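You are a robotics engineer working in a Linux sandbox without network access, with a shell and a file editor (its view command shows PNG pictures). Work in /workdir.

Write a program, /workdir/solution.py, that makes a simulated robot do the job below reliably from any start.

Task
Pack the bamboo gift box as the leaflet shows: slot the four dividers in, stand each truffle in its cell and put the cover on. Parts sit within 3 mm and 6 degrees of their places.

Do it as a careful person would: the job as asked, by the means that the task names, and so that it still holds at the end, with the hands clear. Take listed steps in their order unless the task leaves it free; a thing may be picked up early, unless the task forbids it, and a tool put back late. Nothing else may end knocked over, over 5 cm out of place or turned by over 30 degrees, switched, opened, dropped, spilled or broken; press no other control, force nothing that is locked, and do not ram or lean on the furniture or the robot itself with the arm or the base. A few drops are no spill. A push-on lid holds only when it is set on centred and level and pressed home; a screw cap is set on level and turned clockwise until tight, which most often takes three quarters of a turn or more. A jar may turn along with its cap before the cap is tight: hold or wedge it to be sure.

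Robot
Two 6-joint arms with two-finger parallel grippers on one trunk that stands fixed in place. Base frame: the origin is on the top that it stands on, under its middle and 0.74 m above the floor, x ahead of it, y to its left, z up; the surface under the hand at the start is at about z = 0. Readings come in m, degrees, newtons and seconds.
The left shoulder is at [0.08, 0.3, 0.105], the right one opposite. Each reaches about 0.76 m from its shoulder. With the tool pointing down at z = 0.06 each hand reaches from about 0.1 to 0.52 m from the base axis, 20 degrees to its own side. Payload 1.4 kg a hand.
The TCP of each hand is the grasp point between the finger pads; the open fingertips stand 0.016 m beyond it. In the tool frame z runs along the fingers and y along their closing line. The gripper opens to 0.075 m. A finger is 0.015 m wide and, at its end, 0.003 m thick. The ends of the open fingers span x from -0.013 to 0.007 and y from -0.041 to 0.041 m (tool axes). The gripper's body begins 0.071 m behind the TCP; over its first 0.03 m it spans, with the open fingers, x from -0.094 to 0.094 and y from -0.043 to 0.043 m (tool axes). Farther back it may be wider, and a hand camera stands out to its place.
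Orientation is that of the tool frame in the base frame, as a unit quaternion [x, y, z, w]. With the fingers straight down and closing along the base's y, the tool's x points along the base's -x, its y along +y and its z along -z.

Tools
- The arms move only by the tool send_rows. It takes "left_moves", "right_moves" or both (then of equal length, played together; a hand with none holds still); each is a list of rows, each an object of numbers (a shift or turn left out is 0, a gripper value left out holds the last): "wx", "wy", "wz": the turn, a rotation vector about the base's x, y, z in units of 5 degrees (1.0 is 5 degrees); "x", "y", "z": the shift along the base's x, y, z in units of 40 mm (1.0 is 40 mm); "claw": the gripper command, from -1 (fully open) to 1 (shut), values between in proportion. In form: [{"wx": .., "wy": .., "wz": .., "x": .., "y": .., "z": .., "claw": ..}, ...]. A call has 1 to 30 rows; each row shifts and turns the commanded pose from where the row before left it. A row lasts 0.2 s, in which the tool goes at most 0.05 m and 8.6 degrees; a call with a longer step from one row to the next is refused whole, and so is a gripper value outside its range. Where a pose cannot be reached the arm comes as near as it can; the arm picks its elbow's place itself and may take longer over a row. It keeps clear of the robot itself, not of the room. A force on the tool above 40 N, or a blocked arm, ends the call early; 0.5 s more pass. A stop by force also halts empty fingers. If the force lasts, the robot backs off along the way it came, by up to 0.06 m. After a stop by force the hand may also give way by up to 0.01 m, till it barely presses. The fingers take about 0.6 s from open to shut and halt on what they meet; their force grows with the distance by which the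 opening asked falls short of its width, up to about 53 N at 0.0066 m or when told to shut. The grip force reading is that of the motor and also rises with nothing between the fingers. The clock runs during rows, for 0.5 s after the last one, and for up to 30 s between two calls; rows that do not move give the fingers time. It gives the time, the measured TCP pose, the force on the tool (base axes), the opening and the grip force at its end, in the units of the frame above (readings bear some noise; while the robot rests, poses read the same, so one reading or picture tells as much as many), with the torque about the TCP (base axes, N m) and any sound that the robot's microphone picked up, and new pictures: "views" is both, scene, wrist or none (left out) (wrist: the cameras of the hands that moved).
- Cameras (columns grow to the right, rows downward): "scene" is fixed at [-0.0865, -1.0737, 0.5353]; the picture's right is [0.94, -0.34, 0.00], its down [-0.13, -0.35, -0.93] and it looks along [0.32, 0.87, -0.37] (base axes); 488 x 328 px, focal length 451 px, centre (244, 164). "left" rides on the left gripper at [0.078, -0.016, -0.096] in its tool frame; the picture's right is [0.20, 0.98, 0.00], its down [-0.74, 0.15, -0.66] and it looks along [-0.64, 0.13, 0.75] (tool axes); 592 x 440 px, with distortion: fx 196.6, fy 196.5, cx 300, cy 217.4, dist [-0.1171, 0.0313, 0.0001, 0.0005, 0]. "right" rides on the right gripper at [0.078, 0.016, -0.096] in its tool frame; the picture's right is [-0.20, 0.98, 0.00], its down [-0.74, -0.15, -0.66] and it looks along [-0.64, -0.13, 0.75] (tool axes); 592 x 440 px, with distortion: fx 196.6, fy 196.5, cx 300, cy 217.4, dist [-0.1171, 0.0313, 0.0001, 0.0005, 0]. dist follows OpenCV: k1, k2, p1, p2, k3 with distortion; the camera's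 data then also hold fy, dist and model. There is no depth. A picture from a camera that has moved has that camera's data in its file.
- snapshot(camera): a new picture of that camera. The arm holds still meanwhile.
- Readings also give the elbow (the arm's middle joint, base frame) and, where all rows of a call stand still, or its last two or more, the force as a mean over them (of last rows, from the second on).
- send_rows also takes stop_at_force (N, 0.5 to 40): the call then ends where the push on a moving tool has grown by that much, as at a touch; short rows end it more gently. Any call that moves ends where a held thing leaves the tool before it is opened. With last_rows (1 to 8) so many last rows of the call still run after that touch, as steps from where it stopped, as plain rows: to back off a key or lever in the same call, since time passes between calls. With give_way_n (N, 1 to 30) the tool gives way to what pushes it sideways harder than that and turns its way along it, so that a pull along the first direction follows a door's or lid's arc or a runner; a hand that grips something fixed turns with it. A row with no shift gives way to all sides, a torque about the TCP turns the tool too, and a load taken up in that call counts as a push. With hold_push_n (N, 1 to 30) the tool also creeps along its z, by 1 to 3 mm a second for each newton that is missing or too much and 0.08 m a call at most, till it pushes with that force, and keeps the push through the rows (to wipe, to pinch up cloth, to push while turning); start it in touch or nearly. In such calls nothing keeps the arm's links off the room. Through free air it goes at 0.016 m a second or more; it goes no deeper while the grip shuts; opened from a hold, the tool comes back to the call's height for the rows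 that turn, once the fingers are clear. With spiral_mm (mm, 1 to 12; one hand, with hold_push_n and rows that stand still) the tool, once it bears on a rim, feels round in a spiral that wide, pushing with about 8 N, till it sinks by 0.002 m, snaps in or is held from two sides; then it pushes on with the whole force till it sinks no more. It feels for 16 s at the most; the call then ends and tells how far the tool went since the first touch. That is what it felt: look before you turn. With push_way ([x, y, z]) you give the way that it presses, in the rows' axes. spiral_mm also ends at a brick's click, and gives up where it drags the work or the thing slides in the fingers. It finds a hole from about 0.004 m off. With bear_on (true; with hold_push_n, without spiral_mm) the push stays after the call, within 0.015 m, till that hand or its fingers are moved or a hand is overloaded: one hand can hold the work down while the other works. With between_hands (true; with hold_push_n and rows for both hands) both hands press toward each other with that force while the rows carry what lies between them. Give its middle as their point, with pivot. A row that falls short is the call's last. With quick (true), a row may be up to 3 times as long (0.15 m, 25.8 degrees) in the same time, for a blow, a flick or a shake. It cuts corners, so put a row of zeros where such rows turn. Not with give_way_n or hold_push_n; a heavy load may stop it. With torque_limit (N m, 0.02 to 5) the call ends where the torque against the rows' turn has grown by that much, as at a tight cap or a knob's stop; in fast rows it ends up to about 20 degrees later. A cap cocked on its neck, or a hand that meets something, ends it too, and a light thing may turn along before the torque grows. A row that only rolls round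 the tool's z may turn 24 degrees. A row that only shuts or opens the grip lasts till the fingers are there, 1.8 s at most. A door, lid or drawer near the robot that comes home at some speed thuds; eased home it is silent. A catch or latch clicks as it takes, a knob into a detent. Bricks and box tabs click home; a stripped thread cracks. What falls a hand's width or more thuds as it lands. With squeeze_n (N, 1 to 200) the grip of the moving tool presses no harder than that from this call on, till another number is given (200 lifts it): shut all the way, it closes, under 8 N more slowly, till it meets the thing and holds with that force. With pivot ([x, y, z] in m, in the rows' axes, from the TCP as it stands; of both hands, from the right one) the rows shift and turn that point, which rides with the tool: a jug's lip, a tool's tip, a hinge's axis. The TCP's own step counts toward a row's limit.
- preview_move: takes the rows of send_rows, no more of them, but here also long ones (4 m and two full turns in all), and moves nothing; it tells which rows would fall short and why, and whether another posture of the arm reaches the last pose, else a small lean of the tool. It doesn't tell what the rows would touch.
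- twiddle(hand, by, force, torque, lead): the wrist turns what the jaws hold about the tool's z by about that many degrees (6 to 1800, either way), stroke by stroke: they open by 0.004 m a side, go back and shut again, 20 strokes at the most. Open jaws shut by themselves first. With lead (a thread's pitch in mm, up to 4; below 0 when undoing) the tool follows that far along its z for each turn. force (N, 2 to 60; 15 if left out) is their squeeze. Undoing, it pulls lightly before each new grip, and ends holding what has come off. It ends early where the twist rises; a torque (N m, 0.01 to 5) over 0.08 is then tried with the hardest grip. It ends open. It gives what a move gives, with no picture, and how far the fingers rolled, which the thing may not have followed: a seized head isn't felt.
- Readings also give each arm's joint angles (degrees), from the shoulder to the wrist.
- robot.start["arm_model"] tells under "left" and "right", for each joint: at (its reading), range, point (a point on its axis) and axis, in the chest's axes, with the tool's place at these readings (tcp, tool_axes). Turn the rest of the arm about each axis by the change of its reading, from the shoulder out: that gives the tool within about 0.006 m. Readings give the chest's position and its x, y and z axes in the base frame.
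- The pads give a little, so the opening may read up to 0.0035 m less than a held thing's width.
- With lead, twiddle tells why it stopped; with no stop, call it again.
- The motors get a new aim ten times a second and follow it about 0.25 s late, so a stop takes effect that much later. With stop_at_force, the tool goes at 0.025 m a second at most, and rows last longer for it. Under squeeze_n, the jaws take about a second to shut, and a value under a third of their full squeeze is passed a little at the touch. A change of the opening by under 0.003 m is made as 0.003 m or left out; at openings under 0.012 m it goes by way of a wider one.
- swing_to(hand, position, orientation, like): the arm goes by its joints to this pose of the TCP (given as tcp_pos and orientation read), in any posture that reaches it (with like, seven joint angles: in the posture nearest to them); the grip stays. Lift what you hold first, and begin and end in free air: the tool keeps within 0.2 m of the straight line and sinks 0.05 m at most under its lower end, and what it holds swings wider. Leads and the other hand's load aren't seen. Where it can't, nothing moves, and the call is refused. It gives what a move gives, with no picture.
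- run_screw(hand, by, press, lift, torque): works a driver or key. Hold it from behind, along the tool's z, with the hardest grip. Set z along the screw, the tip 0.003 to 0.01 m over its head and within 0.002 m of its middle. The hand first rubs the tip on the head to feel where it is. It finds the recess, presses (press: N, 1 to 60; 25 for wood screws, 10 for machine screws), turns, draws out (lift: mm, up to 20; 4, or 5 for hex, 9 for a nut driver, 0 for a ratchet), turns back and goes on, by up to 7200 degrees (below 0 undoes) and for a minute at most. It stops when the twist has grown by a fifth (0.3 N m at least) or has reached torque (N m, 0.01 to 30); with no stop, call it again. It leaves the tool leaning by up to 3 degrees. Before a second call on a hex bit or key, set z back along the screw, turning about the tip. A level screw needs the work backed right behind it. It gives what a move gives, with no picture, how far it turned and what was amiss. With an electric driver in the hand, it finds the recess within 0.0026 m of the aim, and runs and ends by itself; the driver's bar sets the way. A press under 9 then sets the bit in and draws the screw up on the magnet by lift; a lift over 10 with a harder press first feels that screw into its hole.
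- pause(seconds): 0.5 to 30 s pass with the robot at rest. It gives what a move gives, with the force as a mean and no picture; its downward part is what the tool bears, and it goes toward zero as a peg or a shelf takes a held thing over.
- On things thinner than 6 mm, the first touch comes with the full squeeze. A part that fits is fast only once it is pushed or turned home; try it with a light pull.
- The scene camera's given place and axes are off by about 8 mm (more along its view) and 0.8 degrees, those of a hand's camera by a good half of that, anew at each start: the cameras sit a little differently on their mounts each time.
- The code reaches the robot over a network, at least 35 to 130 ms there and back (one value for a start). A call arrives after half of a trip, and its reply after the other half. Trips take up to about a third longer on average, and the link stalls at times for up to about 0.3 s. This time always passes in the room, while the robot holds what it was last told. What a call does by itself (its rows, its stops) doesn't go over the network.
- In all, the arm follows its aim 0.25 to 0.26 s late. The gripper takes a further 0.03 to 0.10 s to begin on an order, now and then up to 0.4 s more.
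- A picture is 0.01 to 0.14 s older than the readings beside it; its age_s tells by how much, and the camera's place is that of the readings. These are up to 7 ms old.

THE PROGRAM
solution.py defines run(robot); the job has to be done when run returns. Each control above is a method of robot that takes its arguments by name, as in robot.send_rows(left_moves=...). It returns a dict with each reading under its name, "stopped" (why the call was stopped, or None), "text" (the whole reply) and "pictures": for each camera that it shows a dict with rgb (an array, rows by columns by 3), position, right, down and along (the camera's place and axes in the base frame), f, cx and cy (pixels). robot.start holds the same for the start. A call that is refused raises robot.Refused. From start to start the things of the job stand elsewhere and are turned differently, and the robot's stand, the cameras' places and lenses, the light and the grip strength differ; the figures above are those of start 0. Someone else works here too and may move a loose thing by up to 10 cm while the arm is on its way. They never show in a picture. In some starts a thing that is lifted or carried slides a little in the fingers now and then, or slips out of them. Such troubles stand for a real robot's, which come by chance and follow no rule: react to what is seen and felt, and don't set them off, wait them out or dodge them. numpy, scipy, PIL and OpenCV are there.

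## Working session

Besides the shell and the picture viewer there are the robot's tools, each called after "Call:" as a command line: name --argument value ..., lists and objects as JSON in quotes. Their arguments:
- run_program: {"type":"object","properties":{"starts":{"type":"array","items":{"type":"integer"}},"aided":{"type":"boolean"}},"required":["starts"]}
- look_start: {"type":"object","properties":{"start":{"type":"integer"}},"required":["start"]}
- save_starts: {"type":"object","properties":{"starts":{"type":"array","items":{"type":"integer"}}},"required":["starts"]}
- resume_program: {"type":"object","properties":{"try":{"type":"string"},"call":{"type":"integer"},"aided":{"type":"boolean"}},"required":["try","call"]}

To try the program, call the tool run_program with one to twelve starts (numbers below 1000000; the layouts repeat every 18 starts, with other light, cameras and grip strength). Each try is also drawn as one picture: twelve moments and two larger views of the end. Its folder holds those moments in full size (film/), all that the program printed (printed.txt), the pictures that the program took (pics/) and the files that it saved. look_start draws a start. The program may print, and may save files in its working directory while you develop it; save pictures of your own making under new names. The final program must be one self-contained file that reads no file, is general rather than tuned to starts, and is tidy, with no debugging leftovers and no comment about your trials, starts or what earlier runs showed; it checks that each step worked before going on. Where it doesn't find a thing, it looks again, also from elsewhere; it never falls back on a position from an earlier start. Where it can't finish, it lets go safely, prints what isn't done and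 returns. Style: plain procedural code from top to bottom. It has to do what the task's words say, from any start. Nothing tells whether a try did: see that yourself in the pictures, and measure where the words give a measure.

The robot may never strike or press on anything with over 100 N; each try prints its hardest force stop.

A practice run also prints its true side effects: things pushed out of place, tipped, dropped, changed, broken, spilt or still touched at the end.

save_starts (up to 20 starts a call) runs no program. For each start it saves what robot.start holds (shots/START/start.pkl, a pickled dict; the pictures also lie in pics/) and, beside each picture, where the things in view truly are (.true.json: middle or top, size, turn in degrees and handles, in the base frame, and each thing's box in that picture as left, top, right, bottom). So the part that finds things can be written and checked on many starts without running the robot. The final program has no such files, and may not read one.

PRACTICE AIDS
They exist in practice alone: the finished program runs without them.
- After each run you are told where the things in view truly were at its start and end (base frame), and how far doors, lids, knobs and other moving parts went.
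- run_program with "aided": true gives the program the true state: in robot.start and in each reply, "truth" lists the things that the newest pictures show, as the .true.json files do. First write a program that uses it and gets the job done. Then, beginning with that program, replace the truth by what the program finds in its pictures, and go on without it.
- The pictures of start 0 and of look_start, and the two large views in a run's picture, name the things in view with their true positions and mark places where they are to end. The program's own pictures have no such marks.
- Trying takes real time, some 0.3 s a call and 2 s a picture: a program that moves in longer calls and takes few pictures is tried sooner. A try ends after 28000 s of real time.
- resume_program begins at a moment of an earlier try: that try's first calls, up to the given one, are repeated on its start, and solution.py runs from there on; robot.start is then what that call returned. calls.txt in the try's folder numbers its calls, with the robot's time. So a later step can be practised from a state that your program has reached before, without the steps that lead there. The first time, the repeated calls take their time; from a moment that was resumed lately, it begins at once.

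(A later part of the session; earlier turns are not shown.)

View /workdir/tmp/m.png

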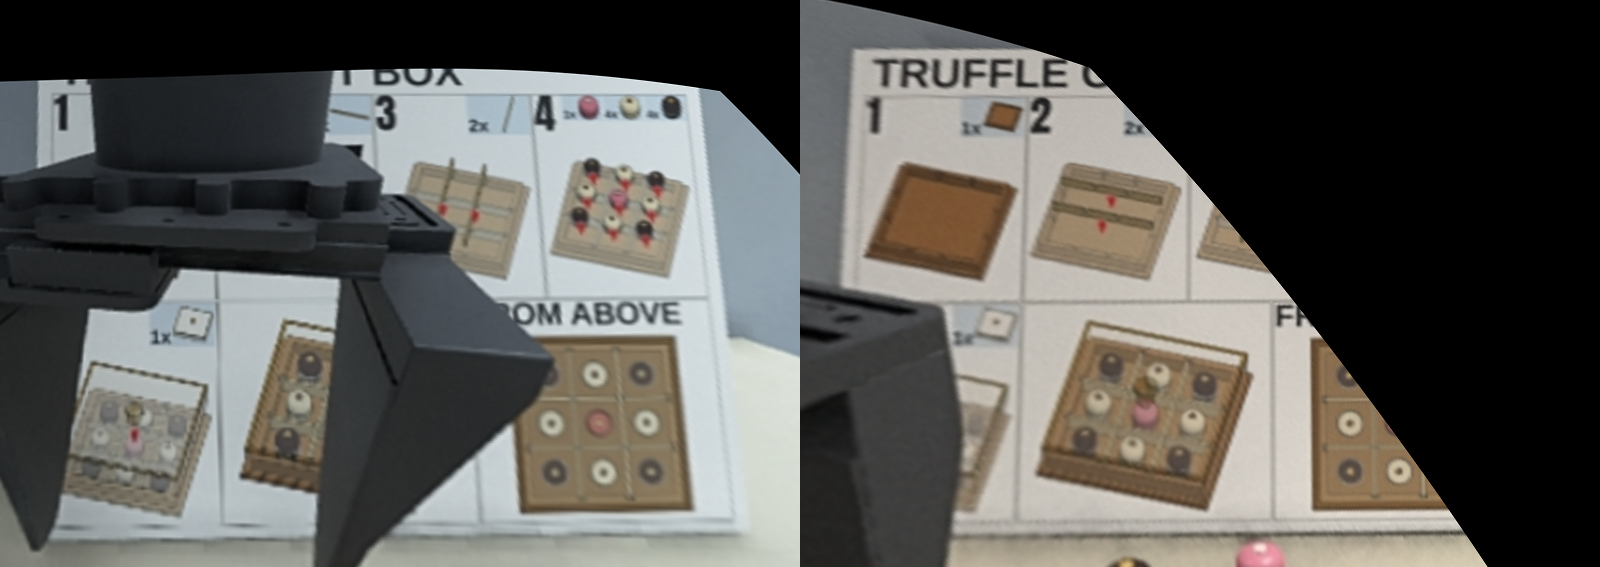

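```bash
cd /workdir/dev; cat mk; wc -l p/*; cat p/a_geo* p/b_arm*
```

```text
#!/bin/sh
cd /workdir/dev; python build.py $(ls p | sed 's/.py//' | grep -v '^z' | paste -sd,) "$@"
   83 p/a_geo.py
  217 p/b_arm.py
   85 p/c_pic.py
  147 p/d_track.py
  131 p/e_find.py
  221 p/f_truffle.py
  125 p/g_go.py
   68 p/h_plan.py
   65 p/i_strip.py
  197 p/j_pack.py
   61 p/k_cover.py
   35 p/m_main.py
 1435 total
import cv2
import numpy as np
from scipy.ndimage import gaussian_filter1d, map_coordinates, maximum_filter1d
from scipy.optimize import least_squares
from scipy.spatial.transform import Rotation

inv, norm = np.linalg.inv, np.linalg.norm
HANDS = ("left", "right")
MM, DEG = 0.001, np.pi / 180


class Trouble(Exception):
    """A step that can't be carried through."""


# ---------------------------------------------------------------- poses and cameras

def twist(x):
    """The 4 x 4 pose for a shift and a rotation vector; also for a list of them."""
    x = np.asarray(x, float)
    pose = np.zeros(x.shape[:-1] + (4, 4))
    pose[..., :3, :3] = Rotation.from_rotvec(x[..., 3:]).as_matrix()
    pose[..., :3, 3], pose[..., 3, 3] = x[..., :3], 1
    return pose


def untwist(pose):
    return np.concatenate([pose[..., :3, 3], Rotation.from_matrix(pose[..., :3, :3]).as_rotvec()], -1)


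def shift(x=0.0, y=0.0, z=0.0, yaw=0.0):
    return twist([x, y, z, 0, 0, yaw])


def frame(axes, position):
    return twist(np.r_[position, Rotation.from_matrix(np.transpose(axes)).as_rotvec()])


def pointing(position, yaw, lean=0.0):
    """A tool pose with the fingers down; they lean toward the direction yaw, away from the camera."""
    return shift(*position, yaw) @ twist([0, 0, 0, 0, np.pi - lean, 0])


def apply(pose, points):
    return np.asarray(points) @ pose[:3, :3].T + pose[:3, 3]


def adjoint(pose):
    turn = pose[:3, :3]
    return np.block([[turn, np.cross(pose[:3, 3], turn.T).T], [np.zeros((3, 3)), turn]])


def yaw_of(pose):
    return np.arctan2(pose[1, 0], pose[0, 0])


def wrap(angle, period=2 * np.pi):
    return (angle + period / 2) % period - period / 2


def project(picture, points):
    """Pixels of points that are given in the camera's frame."""
    depth = np.maximum(points[..., 2], MM)
    x, y = points[..., 0] / depth, points[..., 1] / depth
    k1, k2, p1, p2, k3 = picture["dist"]
    r = np.minimum(x * x + y * y, 6)
    gain = 1 + r * (k1 + r * (k2 + r * k3))
    return np.stack([picture["cx"] + picture["f"] * (x * gain + 2 * p1 * x * y + p2 * (r + 2 * x * x)),
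                     picture["cy"] + picture["fy"] * (y * gain + 2 * p2 * x * y + p1 * (r + 2 * y * y))], -1)


def rays(picture, pixels):
    """Unit directions through pixels, in the camera's frame."""
    lens = np.array([[picture["f"], 0, picture["cx"]], [0, picture["fy"], picture["cy"]], [0, 0, 1]])
    flat = cv2.undistortPointsIter(np.reshape(pixels, (-1, 1, 2)).astype(float), lens,
                                   np.array(picture["dist"], float), None, None, (3, 50, 1e-9))[:, 0]
    way = np.c_[flat, np.ones(len(flat))]
    return way / norm(way, axis=1, keepdims=True)


def sample(image, pixels):
    at = np.moveaxis(pixels[..., ::-1], -1, 0)
    return np.stack([map_coordinates(image[..., c], at, order=1, mode="nearest") for c in range(image.shape[2])], -1)
# ---------------------------------------------------------------- arms and their errors
# One Kalman filter holds how each link of each arm truly sits, and where box, stand and cover lie on the table.

JOINTS = [0, 1, 3, 4, 5, 6]
ERRORS = {"left": slice(0, 48), "right": slice(48, 96)}
PLACES = {"box": slice(96, 99), "stand": slice(99, 102), "cover": slice(102, 105)}
PLAY = np.r_[[0.6 * MM] * 3, [0.2 * DEG] * 3]
FRICTION = np.array([0.05, 0.1, 0.1, 0.5, 0.3, 0.5]) * DEG
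ARMS, WORLD = {}, {}


def tool_reading(reply, hand):
    return twist(np.r_[reply[hand + "_tcp_pos"], Rotation.from_quat(reply[hand + "_orientation"]).as_rotvec()])


def camera_reading(picture):
    return frame([picture["right"], picture["down"], picture["along"]], picture["position"])


def set_up(robot):
    WORLD.update(robot=robot, state=np.zeros(105), spread=np.eye(105), found=set(),
                 waiting=list(STAND_SLOTS), slotted=0, filled=set(), loose=[], taken=None)
    for hand in HANDS:
        model, start = robot.start["arm_model"][hand], robot.start
        points = np.add(model["point"], start["chest position"])[JOINTS]
        axes = np.array(model["axis"])[JOINTS]
        mount = inv(tool_reading(start, hand)) @ camera_reading(start["pictures"][hand])
        ARMS[hand] = dict(
            base=points[0], steps=[shift(*step) for step in np.diff(points, axis=0, prepend=0)],
            axes=axes / norm(axes, axis=1, keepdims=True),
            tool=frame(model["tool_axes"], np.add(model["tcp"], start["chest position"]) - points[-1]),
            limits=(np.array(model["range"]) - np.c_[model["at"]])[JOINTS] * DEG,
            mount=mount, eye=mount, angles=np.zeros(6), aim=np.zeros(6), sag=np.zeros(6))
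        sigma = np.tile(np.r_[[4 * MM] * 3, [0.02] * 3], (8, 1))
        sigma[0], sigma[3, 4], sigma[5, 5] = np.r_[[12 * MM] * 3, [0.01] * 3], 0.07, 0.05
        sigma[6], sigma[7] = np.r_[[5 * MM] * 3, [0.007] * 3], PLAY
        WORLD["spread"][ERRORS[hand], ERRORS[hand]] = np.diag(sigma.ravel() ** 2)
    note(robot.start)


def note(reply):
    """Takes over a reply's readings."""
    WORLD["reply"] = reply
    for hand, arm in ARMS.items():
        arm["angles"] = solve(hand, tool_reading(reply, hand), true=False, angles=arm["angles"])[0][0]
        arm["width"] = reply[hand + "_grip_width"]
    return reply


def links(hand, angles=None, true=True):
    """Frames of the six joints, the camera (twice) and the tool: as they truly lie, or as they are read."""
    arm = ARMS[hand]
    angles = arm["angles"] if angles is None else angles
    errors = twist(WORLD["state"][ERRORS[hand]].reshape(8, 6) * true)
    pose, frames = np.tile(np.eye(4), angles.shape[:-1] + (1, 1)), []
    for j in range(6):
        frames.append(pose @ arm["steps"][j] @ errors[j])
        pose = frames[-1] @ twist(angles[..., j, None] * np.r_[0, 0, 0, arm["axes"][j]])
    camera = pose @ arm["tool"] @ arm["mount"] @ errors[6] @ errors[7]
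    return frames + [camera, camera, camera @ inv(arm["eye" if true else "mount"])]


def tool_pose(hand):
    return links(hand)[-1]


def solve(hand, goals, true=True, angles=None):
    """Joint angles for tool poses, and how far each set stays within the joints' ranges (below 0: out of reach)."""
    arm, goals = ARMS[hand], np.reshape(goals, (-1, 4, 4))
    if angles is None:
        angles = np.zeros((len(goals), 6))
        wrist = goals[:, :3, 3] - 0.15 * goals[:, :3, 2] - arm["base"]
        angles[:, 0] = np.arctan2(wrist[:, 1], wrist[:, 0]) * arm["axes"][0, 2]
        angles[:, 5] = wrap(np.arctan2(-goals[:, 0, 1], goals[:, 1, 1]) - angles[:, 0] * arm["axes"][0, 2])
        angles[:, 5] *= arm["axes"][5, 2]
    angles = np.array(angles, ndmin=2)
    for _ in range(30):
        frames = links(hand, angles, true)
        tool = frames[-1]
        miss = np.c_[(goals - tool)[:, :3, 3], untwist(goals @ inv(tool))[:, 3:]]
        if np.abs(miss).max() < 1e-5:
            break
        axes = np.stack([frames[j][:, :3, :3] @ arm["axes"][j] for j in range(6)], 1)
        levers = np.stack([(tool - frames[j])[:, :3, 3] for j in range(6)], 1)
        slope = np.concatenate([np.cross(axes, levers), axes], 2)
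        step = np.linalg.solve(slope @ slope.transpose(0, 2, 1) + 1e-5 * np.eye(6), slope @ miss[..., None])[..., 0]
        angles = wrap(angles + step / np.maximum(1, np.abs(step).max(1, keepdims=True) / 0.4))
    margin = np.minimum(angles - arm["limits"][:, 0], arm["limits"][:, 1] - angles).min(1)
    return angles, np.where(np.abs(miss).max(1) < MM, margin, -1)


def place_of(name):
    x, y, yaw = WORLD["state"][PLACES[name]]
    return shift(x, y, 0, yaw)


def loosen(name, distance, angle):
    """Allows for a thing having been moved."""
    WORLD["spread"][PLACES[name], PLACES[name]] += np.diag([distance, distance, angle]) ** 2


def camera_of(picture):
    return links(picture["hand"], picture["angles"])[7]


def expect(picture, name):
    """A thing's pose as the picture should show it, and how that depends on the filter's state."""
    frames, place = links(picture["hand"], picture["angles"]), place_of(name)
    slope = np.zeros((6, 105))
    slope[:, ERRORS[picture["hand"]]] = np.hstack([-adjoint(inv(place) @ link) for link in frames[:8]])
    slope[:, PLACES[name]] = adjoint(shift(yaw=-yaw_of(place)))[:, [0, 1, 5]]
    return inv(frames[7]) @ place, slope


def renew_play(hand):
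    """The last of an arm's errors is the play of its joints, which is new after each move."""
    play = slice(ERRORS[hand].stop - 6, ERRORS[hand].stop)
    WORLD["state"][play] = WORLD["spread"][play] = WORLD["spread"][:, play] = 0
    WORLD["spread"][play, play] = np.diag(PLAY ** 2)


def learn(picture, name, seen, weight):
    """Corrects the filter by a thing's pose as a picture shows it."""
    before, spread = WORLD["state"], WORLD["spread"]
    noise = inv(weight + np.eye(6))
    for _ in range(3):
        expected, slope = expect(picture, name)
        gain = spread @ slope.T @ inv(slope @ spread @ slope.T + noise)
        WORLD["state"] = before + gain @ (untwist(inv(expected) @ seen) + slope @ (WORLD["state"] - before))
    keep = np.eye(105) - gain @ slope
    WORLD["spread"] = keep @ spread @ keep.T + gain @ noise @ gain.T


# ---------------------------------------------------------------- moving

def bearing_of(hand, point):
    x, y = point[:2] - ARMS[hand]["base"][:2]
    return np.arctan2(y, x)


def eased(hand, goal):
    """The pose, leaned outward as far as the arm needs in order to reach it."""
    bearing = bearing_of(hand, goal[:3, 3])
    leans = np.outer(np.arange(0, 50, 3) * DEG, [0, 0, 0, np.sin(bearing), -np.cos(bearing), 0])
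    goals = shift(*goal[:3, 3]) @ twist(leans) @ shift(*-goal[:3, 3]) @ goal
    return goals[np.argmax(solve(hand, goals)[1] > 3 * DEG)]


def way_to(hand, start, end, stride):
    """Tool poses from one posture to another, as they are read; the way curves round the arm's base."""
    poses, base = links(hand, np.linspace(start, end, 41), true=False)[-1], ARMS[hand]["base"]
    x, y, z = (poses[[0, -1], :3, 3] - base).T
    radius, bearing, height = np.linspace(*np.c_[np.hypot(x, y), np.arctan2(y, x), z], 41).T
    places = base + np.c_[radius * np.cos(bearing), radius * np.sin(bearing), height]
    steps = np.c_[norm(np.diff(places, axis=0), axis=1) / stride,
                  norm(untwist(poses[1:] @ inv(poses[:-1]))[:, 3:], axis=1) / (6 * DEG)]
    shares = np.linspace(0, 1, int(40 * steps.max()) + 2)[1:]
    poses = links(hand, start + np.outer(shares, end - start), true=False)[-1]
    poses[:, :3, 3] = np.transpose([np.interp(shares * 40, np.arange(41), column) for column in places.T])
    return poses


def rows_along(poses):
    steps = np.c_[np.diff(poses[:, :3, 3], axis=0) / (40 * MM), untwist(poses[1:] @ inv(poses[:-1]))[:, 3:] / (5 * DEG)]
    return [dict(zip(("x", "y", "z", "wx", "wy", "wz"), map(float, step))) for step in steps]


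def send(hand, rows, **options):
    for first in range(0, len(rows), 30):
        reply = note(WORLD["robot"].send_rows(**{hand + "_moves": rows[first:first + 30]}, **options))
        if reply["stopped"]:
            break
    return reply


def step_to(hand, goal, stride, **options):
    """One pass toward a true tool pose. Each joint is led on by as much as its friction holds it back."""
    arm = ARMS[hand]
    (end,), (margin,) = solve(hand, goal)
    if margin < 0:
        raise Trouble("a pose is out of the %s arm's reach" % hand)
    lead = arm["sag"] + FRICTION * np.tanh((end - arm["angles"]) / (0.2 * DEG))
    poses = way_to(hand, arm["angles"] + lead, end + lead, stride)
    aim = links(hand, arm["aim"], true=False)[-1]
    if norm(arm["aim"] - arm["angles"] - lead) > 2.2 * DEG:
        poses = np.concatenate([way_to(hand, arm["aim"], arm["angles"] + lead, 20 * MM), poses])
    reply = send(hand, rows_along(np.concatenate([[aim], poses])) + [{"x": 0.0}], **options)
    if reply["stopped"] or "out of reach" in reply["text"]:
        arm["aim"] = arm["angles"] + arm["sag"]
    else:
        arm["aim"] = end + lead
        arm["sag"] = arm["sag"] + 0.5 * np.clip(end - arm["angles"], -0.5 * DEG, 0.5 * DEG)
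    return reply


def off_by(hand, goal):
    """How far the tool is from a pose; a turn counts about as much as it moves the end of a divider."""
    miss = untwist(inv(tool_pose(hand)) @ goal)
    return max(norm(miss[:2]), abs(miss[2]) / 1.5, 0.06 * norm(miss[3:]))


def move(hand, goal, within=1.0, stride=35 * MM, **options):
    """Moves to a true tool pose, and corrects up to four times till the tool is within that distance of it."""
    for _ in range(5):
        reply = step_to(hand, goal, stride, **options)
        if reply["stopped"] or off_by(hand, goal) < within:
            break
    return reply


def claw_for(width):
    return float(np.clip(1 - (width - 0.7 * MM) / (37.5 * MM), -1, 1))


def grip(hand, width, squeeze=200):
    send(hand, [{"claw": claw_for(width)}] * 2, squeeze_n=squeeze)
    return ARMS[hand]["width"]
```

```bash
cd /workdir/dev; cat p/c_pic* p/d_track*
```

```text
# ---------------------------------------------------------------- pictures

# Corners of a finger (y from its pad outward) and of the gripper's body, in the tool's frame.
FINGER = np.array([(x, y, z) for xs, thick, z in (((-7, 6), 3, 16), ((-22, 6), 8, 1), ((-45, 6), 17, -24),
                                                   ((-65, 6), 29, -46), ((-65, 6), 29, -70))
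                   for x in xs for y in (0, thick)]) * MM
BODY = np.array([(x, y, z) for x in (-60, 7) for y in (-50, 50) for z in (-61, -90)]) * MM
FINGERTIPS = np.array([[6, -39, 16], [6, 39, 16]]) * MM


def fingers(width, corners=FINGER):
    return [(corners + [0, width / 2, 0]) * [1, side, 1] for side in (-1, 1)]


def look(hand):
    """A picture from the hand's camera, with the posture it was taken in; "image" is in units of the table's colour."""
    picture, arm = dict(WORLD["robot"].snapshot(camera=hand)["pictures"][hand]), ARMS[hand]
    arm["angles"] = solve(hand, camera_reading(picture) @ inv(arm["mount"]), False, arm["angles"])[0][0]
    renew_play(hand)
    picture.update(hand=hand, angles=arm["angles"], width=arm["width"])
    return prepare(picture)


def prepare(picture):
    some = picture["rgb"][:220:3, ::3].reshape(-1, 3) + 1.0
    warmth = np.log(some[:, 0] / some[:, 2])
    table = (some.min(1) > 80) & (some.max(1) < 252) & (np.abs(warmth - 0.17) < 0.22)
    picture["image"] = (picture["rgb"] / np.median(some[table] if table.sum() > 50 else some, 0)).astype(np.float32)
    mask_hand(picture)
    return picture


def mask_hand(picture):
    """Marks the pixels that the hand itself fills."""
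    mask, to_camera = np.zeros(picture["rgb"].shape[:2], np.uint8), inv(ARMS[picture["hand"]]["eye"])
    for part in fingers(picture["width"]) + [BODY]:
        for first in range(0, len(part) - 4, 4) if len(part) > 8 else (0,):
            corners = project(picture, apply(to_camera, part[first:first + 8]))
            cv2.fillConvexPoly(mask, cv2.convexHull(corners.round().astype(np.int32)), 1)
    mask[330:] = 1
    picture["mask"] = cv2.dilate(mask, np.ones((7, 7))) > 0


def find_fingertips(pictures):
    """Measures where the camera sits on the hand, from the open fingertips, which are dark in all its pictures."""
    arm, picture = ARMS[pictures[0]["hand"]], pictures[0]
    grey = np.percentile([one["rgb"].mean(2) for one in pictures], 75, axis=0).astype(np.float32)
    tips = []
    for u, v in project(picture, apply(inv(arm["mount"]), FINGERTIPS)).astype(int):
        patch = cv2.resize(grey[v - 28:v + 36, u - 26:u + 26], None, fx=6, fy=6, interpolation=cv2.INTER_CUBIC)
        labels = cv2.connectedComponents((patch < np.percentile(patch, (3, 70)).mean()).astype(np.uint8))[1]
        rows, columns = np.nonzero(labels == np.bincount(labels[-1], labels[-1] > 0).argmax())
        tips.append([(columns[rows < rows.min() + 9].mean() - 2.5) / 6 + u - 26, (rows.min() - 3) / 6 + v - 28])
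    offset = least_squares(lambda x: (project(picture, apply(inv(shift(*x) @ arm["mount"]), FINGERTIPS)) - tips).ravel(),
                           np.zeros(3)).x
    arm["eye"] = shift(*offset) @ arm["mount"]
    for one in pictures:
        mask_hand(one)


def in_view(picture, points):
    """Pixels of points in the camera's frame, and whether each lies in the picture and clear of the hand."""
    pixels, size = project(picture, points), np.array(picture["mask"].shape[::-1])
    good = (points[..., 2] > 0.03) & (norm(points[..., :2], axis=-1) < 2 * points[..., 2])
    good &= (np.abs(pixels - size / 2) < size / 2 - 3).all(-1)
    good[good] = ~picture["mask"][pixels[good][:, 1].astype(int), pixels[good][:, 0].astype(int)]
    return pixels, good


def from_above(picture, camera, height, middle, half, cell):
    """The picture laid flat at that height: colours, what is in view, and the cells' places (rows along y)."""
    steps = np.arange(-round(half / cell), round(half / cell) + 1) * cell
    places = np.stack([*np.meshgrid(middle[0] + steps, middle[1] + steps), np.full((len(steps),) * 2, height)], -1)
    pixels, good = in_view(picture, apply(inv(camera), places))
    return cv2.remap(picture["image"], pixels.astype(np.float32), None, cv2.INTER_LINEAR), good, places


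def hues(colours):
    """How much warmer than the table colours are (red over blue), and how much redder (red over green)."""
    logs = np.log(np.maximum(colours, 0) + 0.03)
    return logs[..., 0] - logs[..., 2], logs[..., 0] - logs[..., 1]


def ramp(value, low, high):
    return np.clip((value - low) / (high - low), 0, 1)
# ---------------------------------------------------------------- seeing things with straight edges
# Such a thing is a list of blocks (low corner, high corner, material); its pose is fitted to the edges in a picture.

TABLE, WOOD, STRIP, GOLD, SLOT, OTHER = range(6)
SHADES = np.array([[1, 1, 1], [1, 1, 1], [0.95, 0.7, 0.5], [0.5, 0.32, 0.18], [1.15, 1.08, 0.95], [0.66, 0.59, 0.44],
                   [0.72, 0.56, 0.2], [0.6, 0.46, 0.15], [0.35, 0.22, 0.12], [0.35, 0.22, 0.12], [0, 0, 0], [0, 0, 0]])
FLOOR, RIM, PITCH = 8 * MM, 26 * MM, 49 * MM
STRIP_HALF, STRIP_HEIGHT = 75.5 * MM, 18 * MM
STAND_SLOTS, STAND_TOP = np.array([-54, -18, 18, 54]) * MM, 30 * MM
COVER_TOP = 40 * MM


def block(x, y, z, material):
    """Ranges are in mm."""
    return np.r_[np.transpose([x, y, z]).ravel() * MM, material]


def turned(blocks, quarters):
    """The blocks, turned about z by each of these numbers of quarter turns."""
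    result = []
    for turn in (shift(yaw=q * np.pi / 2).round() for q in quarters):
        for one in blocks:
            corners = apply(turn, one[:6].reshape(2, 3))
            result.append(np.r_[corners.min(0), corners.max(0), one[6]])
    return result


def strip_block(y, bottom):
    return block((-75, 75), (y / MM - 1.5, y / MM + 1.5), (bottom / MM, bottom / MM + 18.02), STRIP)


BOX = [block((-88, 88), (-88, 88), (0, 8), WOOD)] + turned(
    [block((72, 80), (-80, 80), (8, 26), WOOD)]
    + [block((71.99, 76), (y - 3.8, y + 3.8), (24, 26.01), SLOT) for y in (-24.5, 24.5)], range(4))
STAND = turned([block((43, 57), (-68, 68), (0, 19), WOOD)], (0, 2)) + [block((-43, 43), (-6, 6), (0, 6), WOOD)]
COVER = turned([block((79, 84), (-84, 84), (37, 40), GOLD)], range(4))


def cast(blocks, eye, ways):
    """What rays meet: the face's row in SHADES, and its distance."""
    ways = np.where(np.abs(ways) < 1e-9, 1e-9, ways)[:, None]
    one, other = (blocks[:, :3] - eye) / ways, (blocks[:, 3:6] - eye) / ways
    near = np.minimum(one, other)
    distance = near.max(2)
    distance[(distance > np.maximum(one, other).min(2)) | (distance < 0)] = 9
    first = np.arange(len(ways)), distance.argmin(1)
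    face = 2 * blocks[first[1], 6].astype(int) + (near[first].argmax(1) < 2)
    return np.where(distance[first] < 9, face, TABLE), distance[first]


def outline(blocks, gap=4 * MM):
    """Points along all edges of the blocks, and the edges' directions."""
    points, ways = [], []
    for one in blocks[blocks[:, 6] != OTHER]:
        for axis in range(3):
            count, u, v = round((one[axis + 3] - one[axis]) / gap), (axis + 1) % 3, (axis + 2) % 3
            for i, j in ((0, 0), (0, 3), (3, 0), (3, 3)):
                edge = np.zeros((count, 3))
                edge[:, axis] = np.interp(np.arange(count) + 0.5, (0, count), one[[axis, axis + 3]])
                edge[:, u], edge[:, v] = one[u + i], one[v + j]
                points.append(edge)
                ways.append(np.tile(np.eye(3)[axis], (count, 1)))
    return np.vstack(points), np.vstack(ways)


def tones(colours):
    """Brightness and warmth."""
    return np.stack([colours.mean(-1), 2 * (colours[..., 0] - colours[..., 2])], -1)


def visible_edges(picture, pose, blocks, edges):
    """The edge points that should show, with their pixels, normals and the step in tone across them."""
    pixels, good = in_view(picture, apply(pose, edges[0]))
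    points, ways, pixels = edges[0][good], edges[1][good], pixels[good]
    if not len(points):
        return points, pixels, pixels, pixels
    along = project(picture, apply(pose, points + ways * 1e-4)) - pixels
    length = norm(along, axis=1)
    normals, eye = along[:, ::-1] * [-1, 1] / length[:, None], inv(pose)[:3, 3]
    faces, distances = np.array([cast(blocks, eye, rays(picture, pixels + normals * side) @ pose[:3, :3])
                                 for side in (-1.6, -0.1, 0.1, 1.6)]).transpose(1, 0, 2)
    faces = faces.astype(int)
    steps = tones(SHADES[faces[2]]) - tones(SHADES[faces[1]])
    good = (norm(steps, axis=1) > 0.1) & (distances[1:3].min(0) > norm(points - eye, axis=1) - 2 * MM)
    good &= (length > 0.04) & (faces[0] == faces[1]) & (faces[2] == faces[3]) & (faces.max(0) < 2 * OTHER)
    return points[good], pixels[good], normals[good], steps[good]


def edge_slopes(picture, pose, points, normals):
    """How far edge points move along their normals for a twist of the pose."""
    pixels = project(picture, apply(pose, points))
    return np.stack([((project(picture, apply(pose @ nudge, points)) - pixels) * normals).sum(1) * 1e5
                     for nudge in twist(np.eye(6) * 1e-5)], 1)


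def edge_profiles(picture, pixels, normals, steps, offsets):
    """Along each normal: the strength of the expected step, and how much it looks like that step (0 to 1)."""
    across = pixels[:, None] + normals[:, None] * offsets[:, None]
    along = (normals[:, ::-1] * [1, -1])[:, None]
    tone = tones(np.mean([sample(picture["image"], across + along * k) for k in (-1, 0, 1)], 0))
    spacing, size = offsets[1] - offsets[0], norm(steps, axis=1)[:, None]
    change = gaussian_filter1d(tone, 0.6 / spacing, axis=1, order=1) / spacing
    strength = (change * steps[:, None]).sum(2) / size
    alike = np.clip((strength / (norm(change, axis=2) + 1e-6) - 0.5) / 0.3, 0, 1)
    return strength, alike * np.clip(strength / (tone[..., 0] + 0.15) / (0.12 * size), 0, 1)


def track(picture, guess, blocks, spread):
    """A thing's pose in the camera's frame near a guess, the share of its edges that fit, and the pose's weight."""
    blocks, pose, prior = np.array(blocks), guess, inv(spread)
    edges, chance = outline(blocks), np.random.default_rng(0)
    for scale in (1, 0.4, 0.15):
        points, pixels, normals, steps = visible_edges(picture, pose, blocks, edges)
        if len(points) < 20:
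            return pose, 0, np.zeros((6, 6))
        slopes, root = edge_slopes(picture, pose, points, normals), np.linalg.cholesky(spread) * scale
        reach = np.clip(2.5 * np.percentile(norm(slopes @ root, axis=1), 90), 4, 40).round()
        fits = edge_profiles(picture, pixels, normals, steps, np.arange(-reach, reach + 0.1, 0.5))[1]
        fits[:, [0, -1]] = 0
        so_far, middle, rows = untwist(inv(guess) @ pose), np.zeros(6), np.arange(len(points))
        for _ in range(7):
            blur = np.median(norm(slopes @ root, axis=1))
            soft = gaussian_filter1d(maximum_filter1d(fits, int(blur * 0.6) * 2 + 1, axis=1), 1 + blur * 0.4, axis=1)
            tries = middle + chance.standard_normal((1200, 6)) @ root.T
            scores = soft[rows, np.clip((tries @ slopes.T + reach) * 2 + 0.5, 0, 4 * reach).astype(int)].mean(1)
            best = tries[np.argsort(0.003 * ((tries + so_far) @ prior * (tries + so_far)).sum(1) - scores)[:40]]
            middle, root = best.mean(0), np.linalg.cholesky(1.3 * np.cov(best.T) + spread * (scale / 100) ** 2)
        pose = pose @ twist(middle)
    offsets = np.arange(-4, 4.1, 0.25)
    for _ in range(3):
        points, pixels, normals, steps = visible_edges(picture, pose, blocks, edges)
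        if len(points) < 20:
            return pose, 0, np.zeros((6, 6))
        strength, fits = edge_profiles(picture, pixels, normals, steps, offsets)
        peaks = (strength >= np.roll(strength, 1, 1)) & (strength >= np.roll(strength, -1, 1)) & (abs(offsets) < 2.6)
        scores, rows = peaks * strength * fits * np.exp(-offsets ** 2 / 6), np.arange(len(points))
        at = np.clip(scores.argmax(1), 1, len(offsets) - 2)
        low, top, high = (strength[rows, at + k] for k in (-1, 0, 1))
        quality = fits[rows, at] * (scores[rows, at] > 0)
        found = (offsets[at] + 0.125 * (low - high) / np.minimum(low - 2 * top + high, -1e-9)) * (quality > 0)
        slopes, so_far, step = edge_slopes(picture, pose, points, normals), untwist(inv(guess) @ pose), np.zeros(6)
        for _ in range(8):
            left = found - slopes @ step
            weighted = slopes.T * quality / (1 + (left / 0.6) ** 2) ** 2 / 1.5 ** 2
            step = np.linalg.solve(weighted @ slopes + prior, weighted @ found - prior @ so_far)
        pose = pose @ twist(step)
    return pose, np.mean((quality > 0.4) & (np.abs(left) < 1)), weighted @ slopes
```

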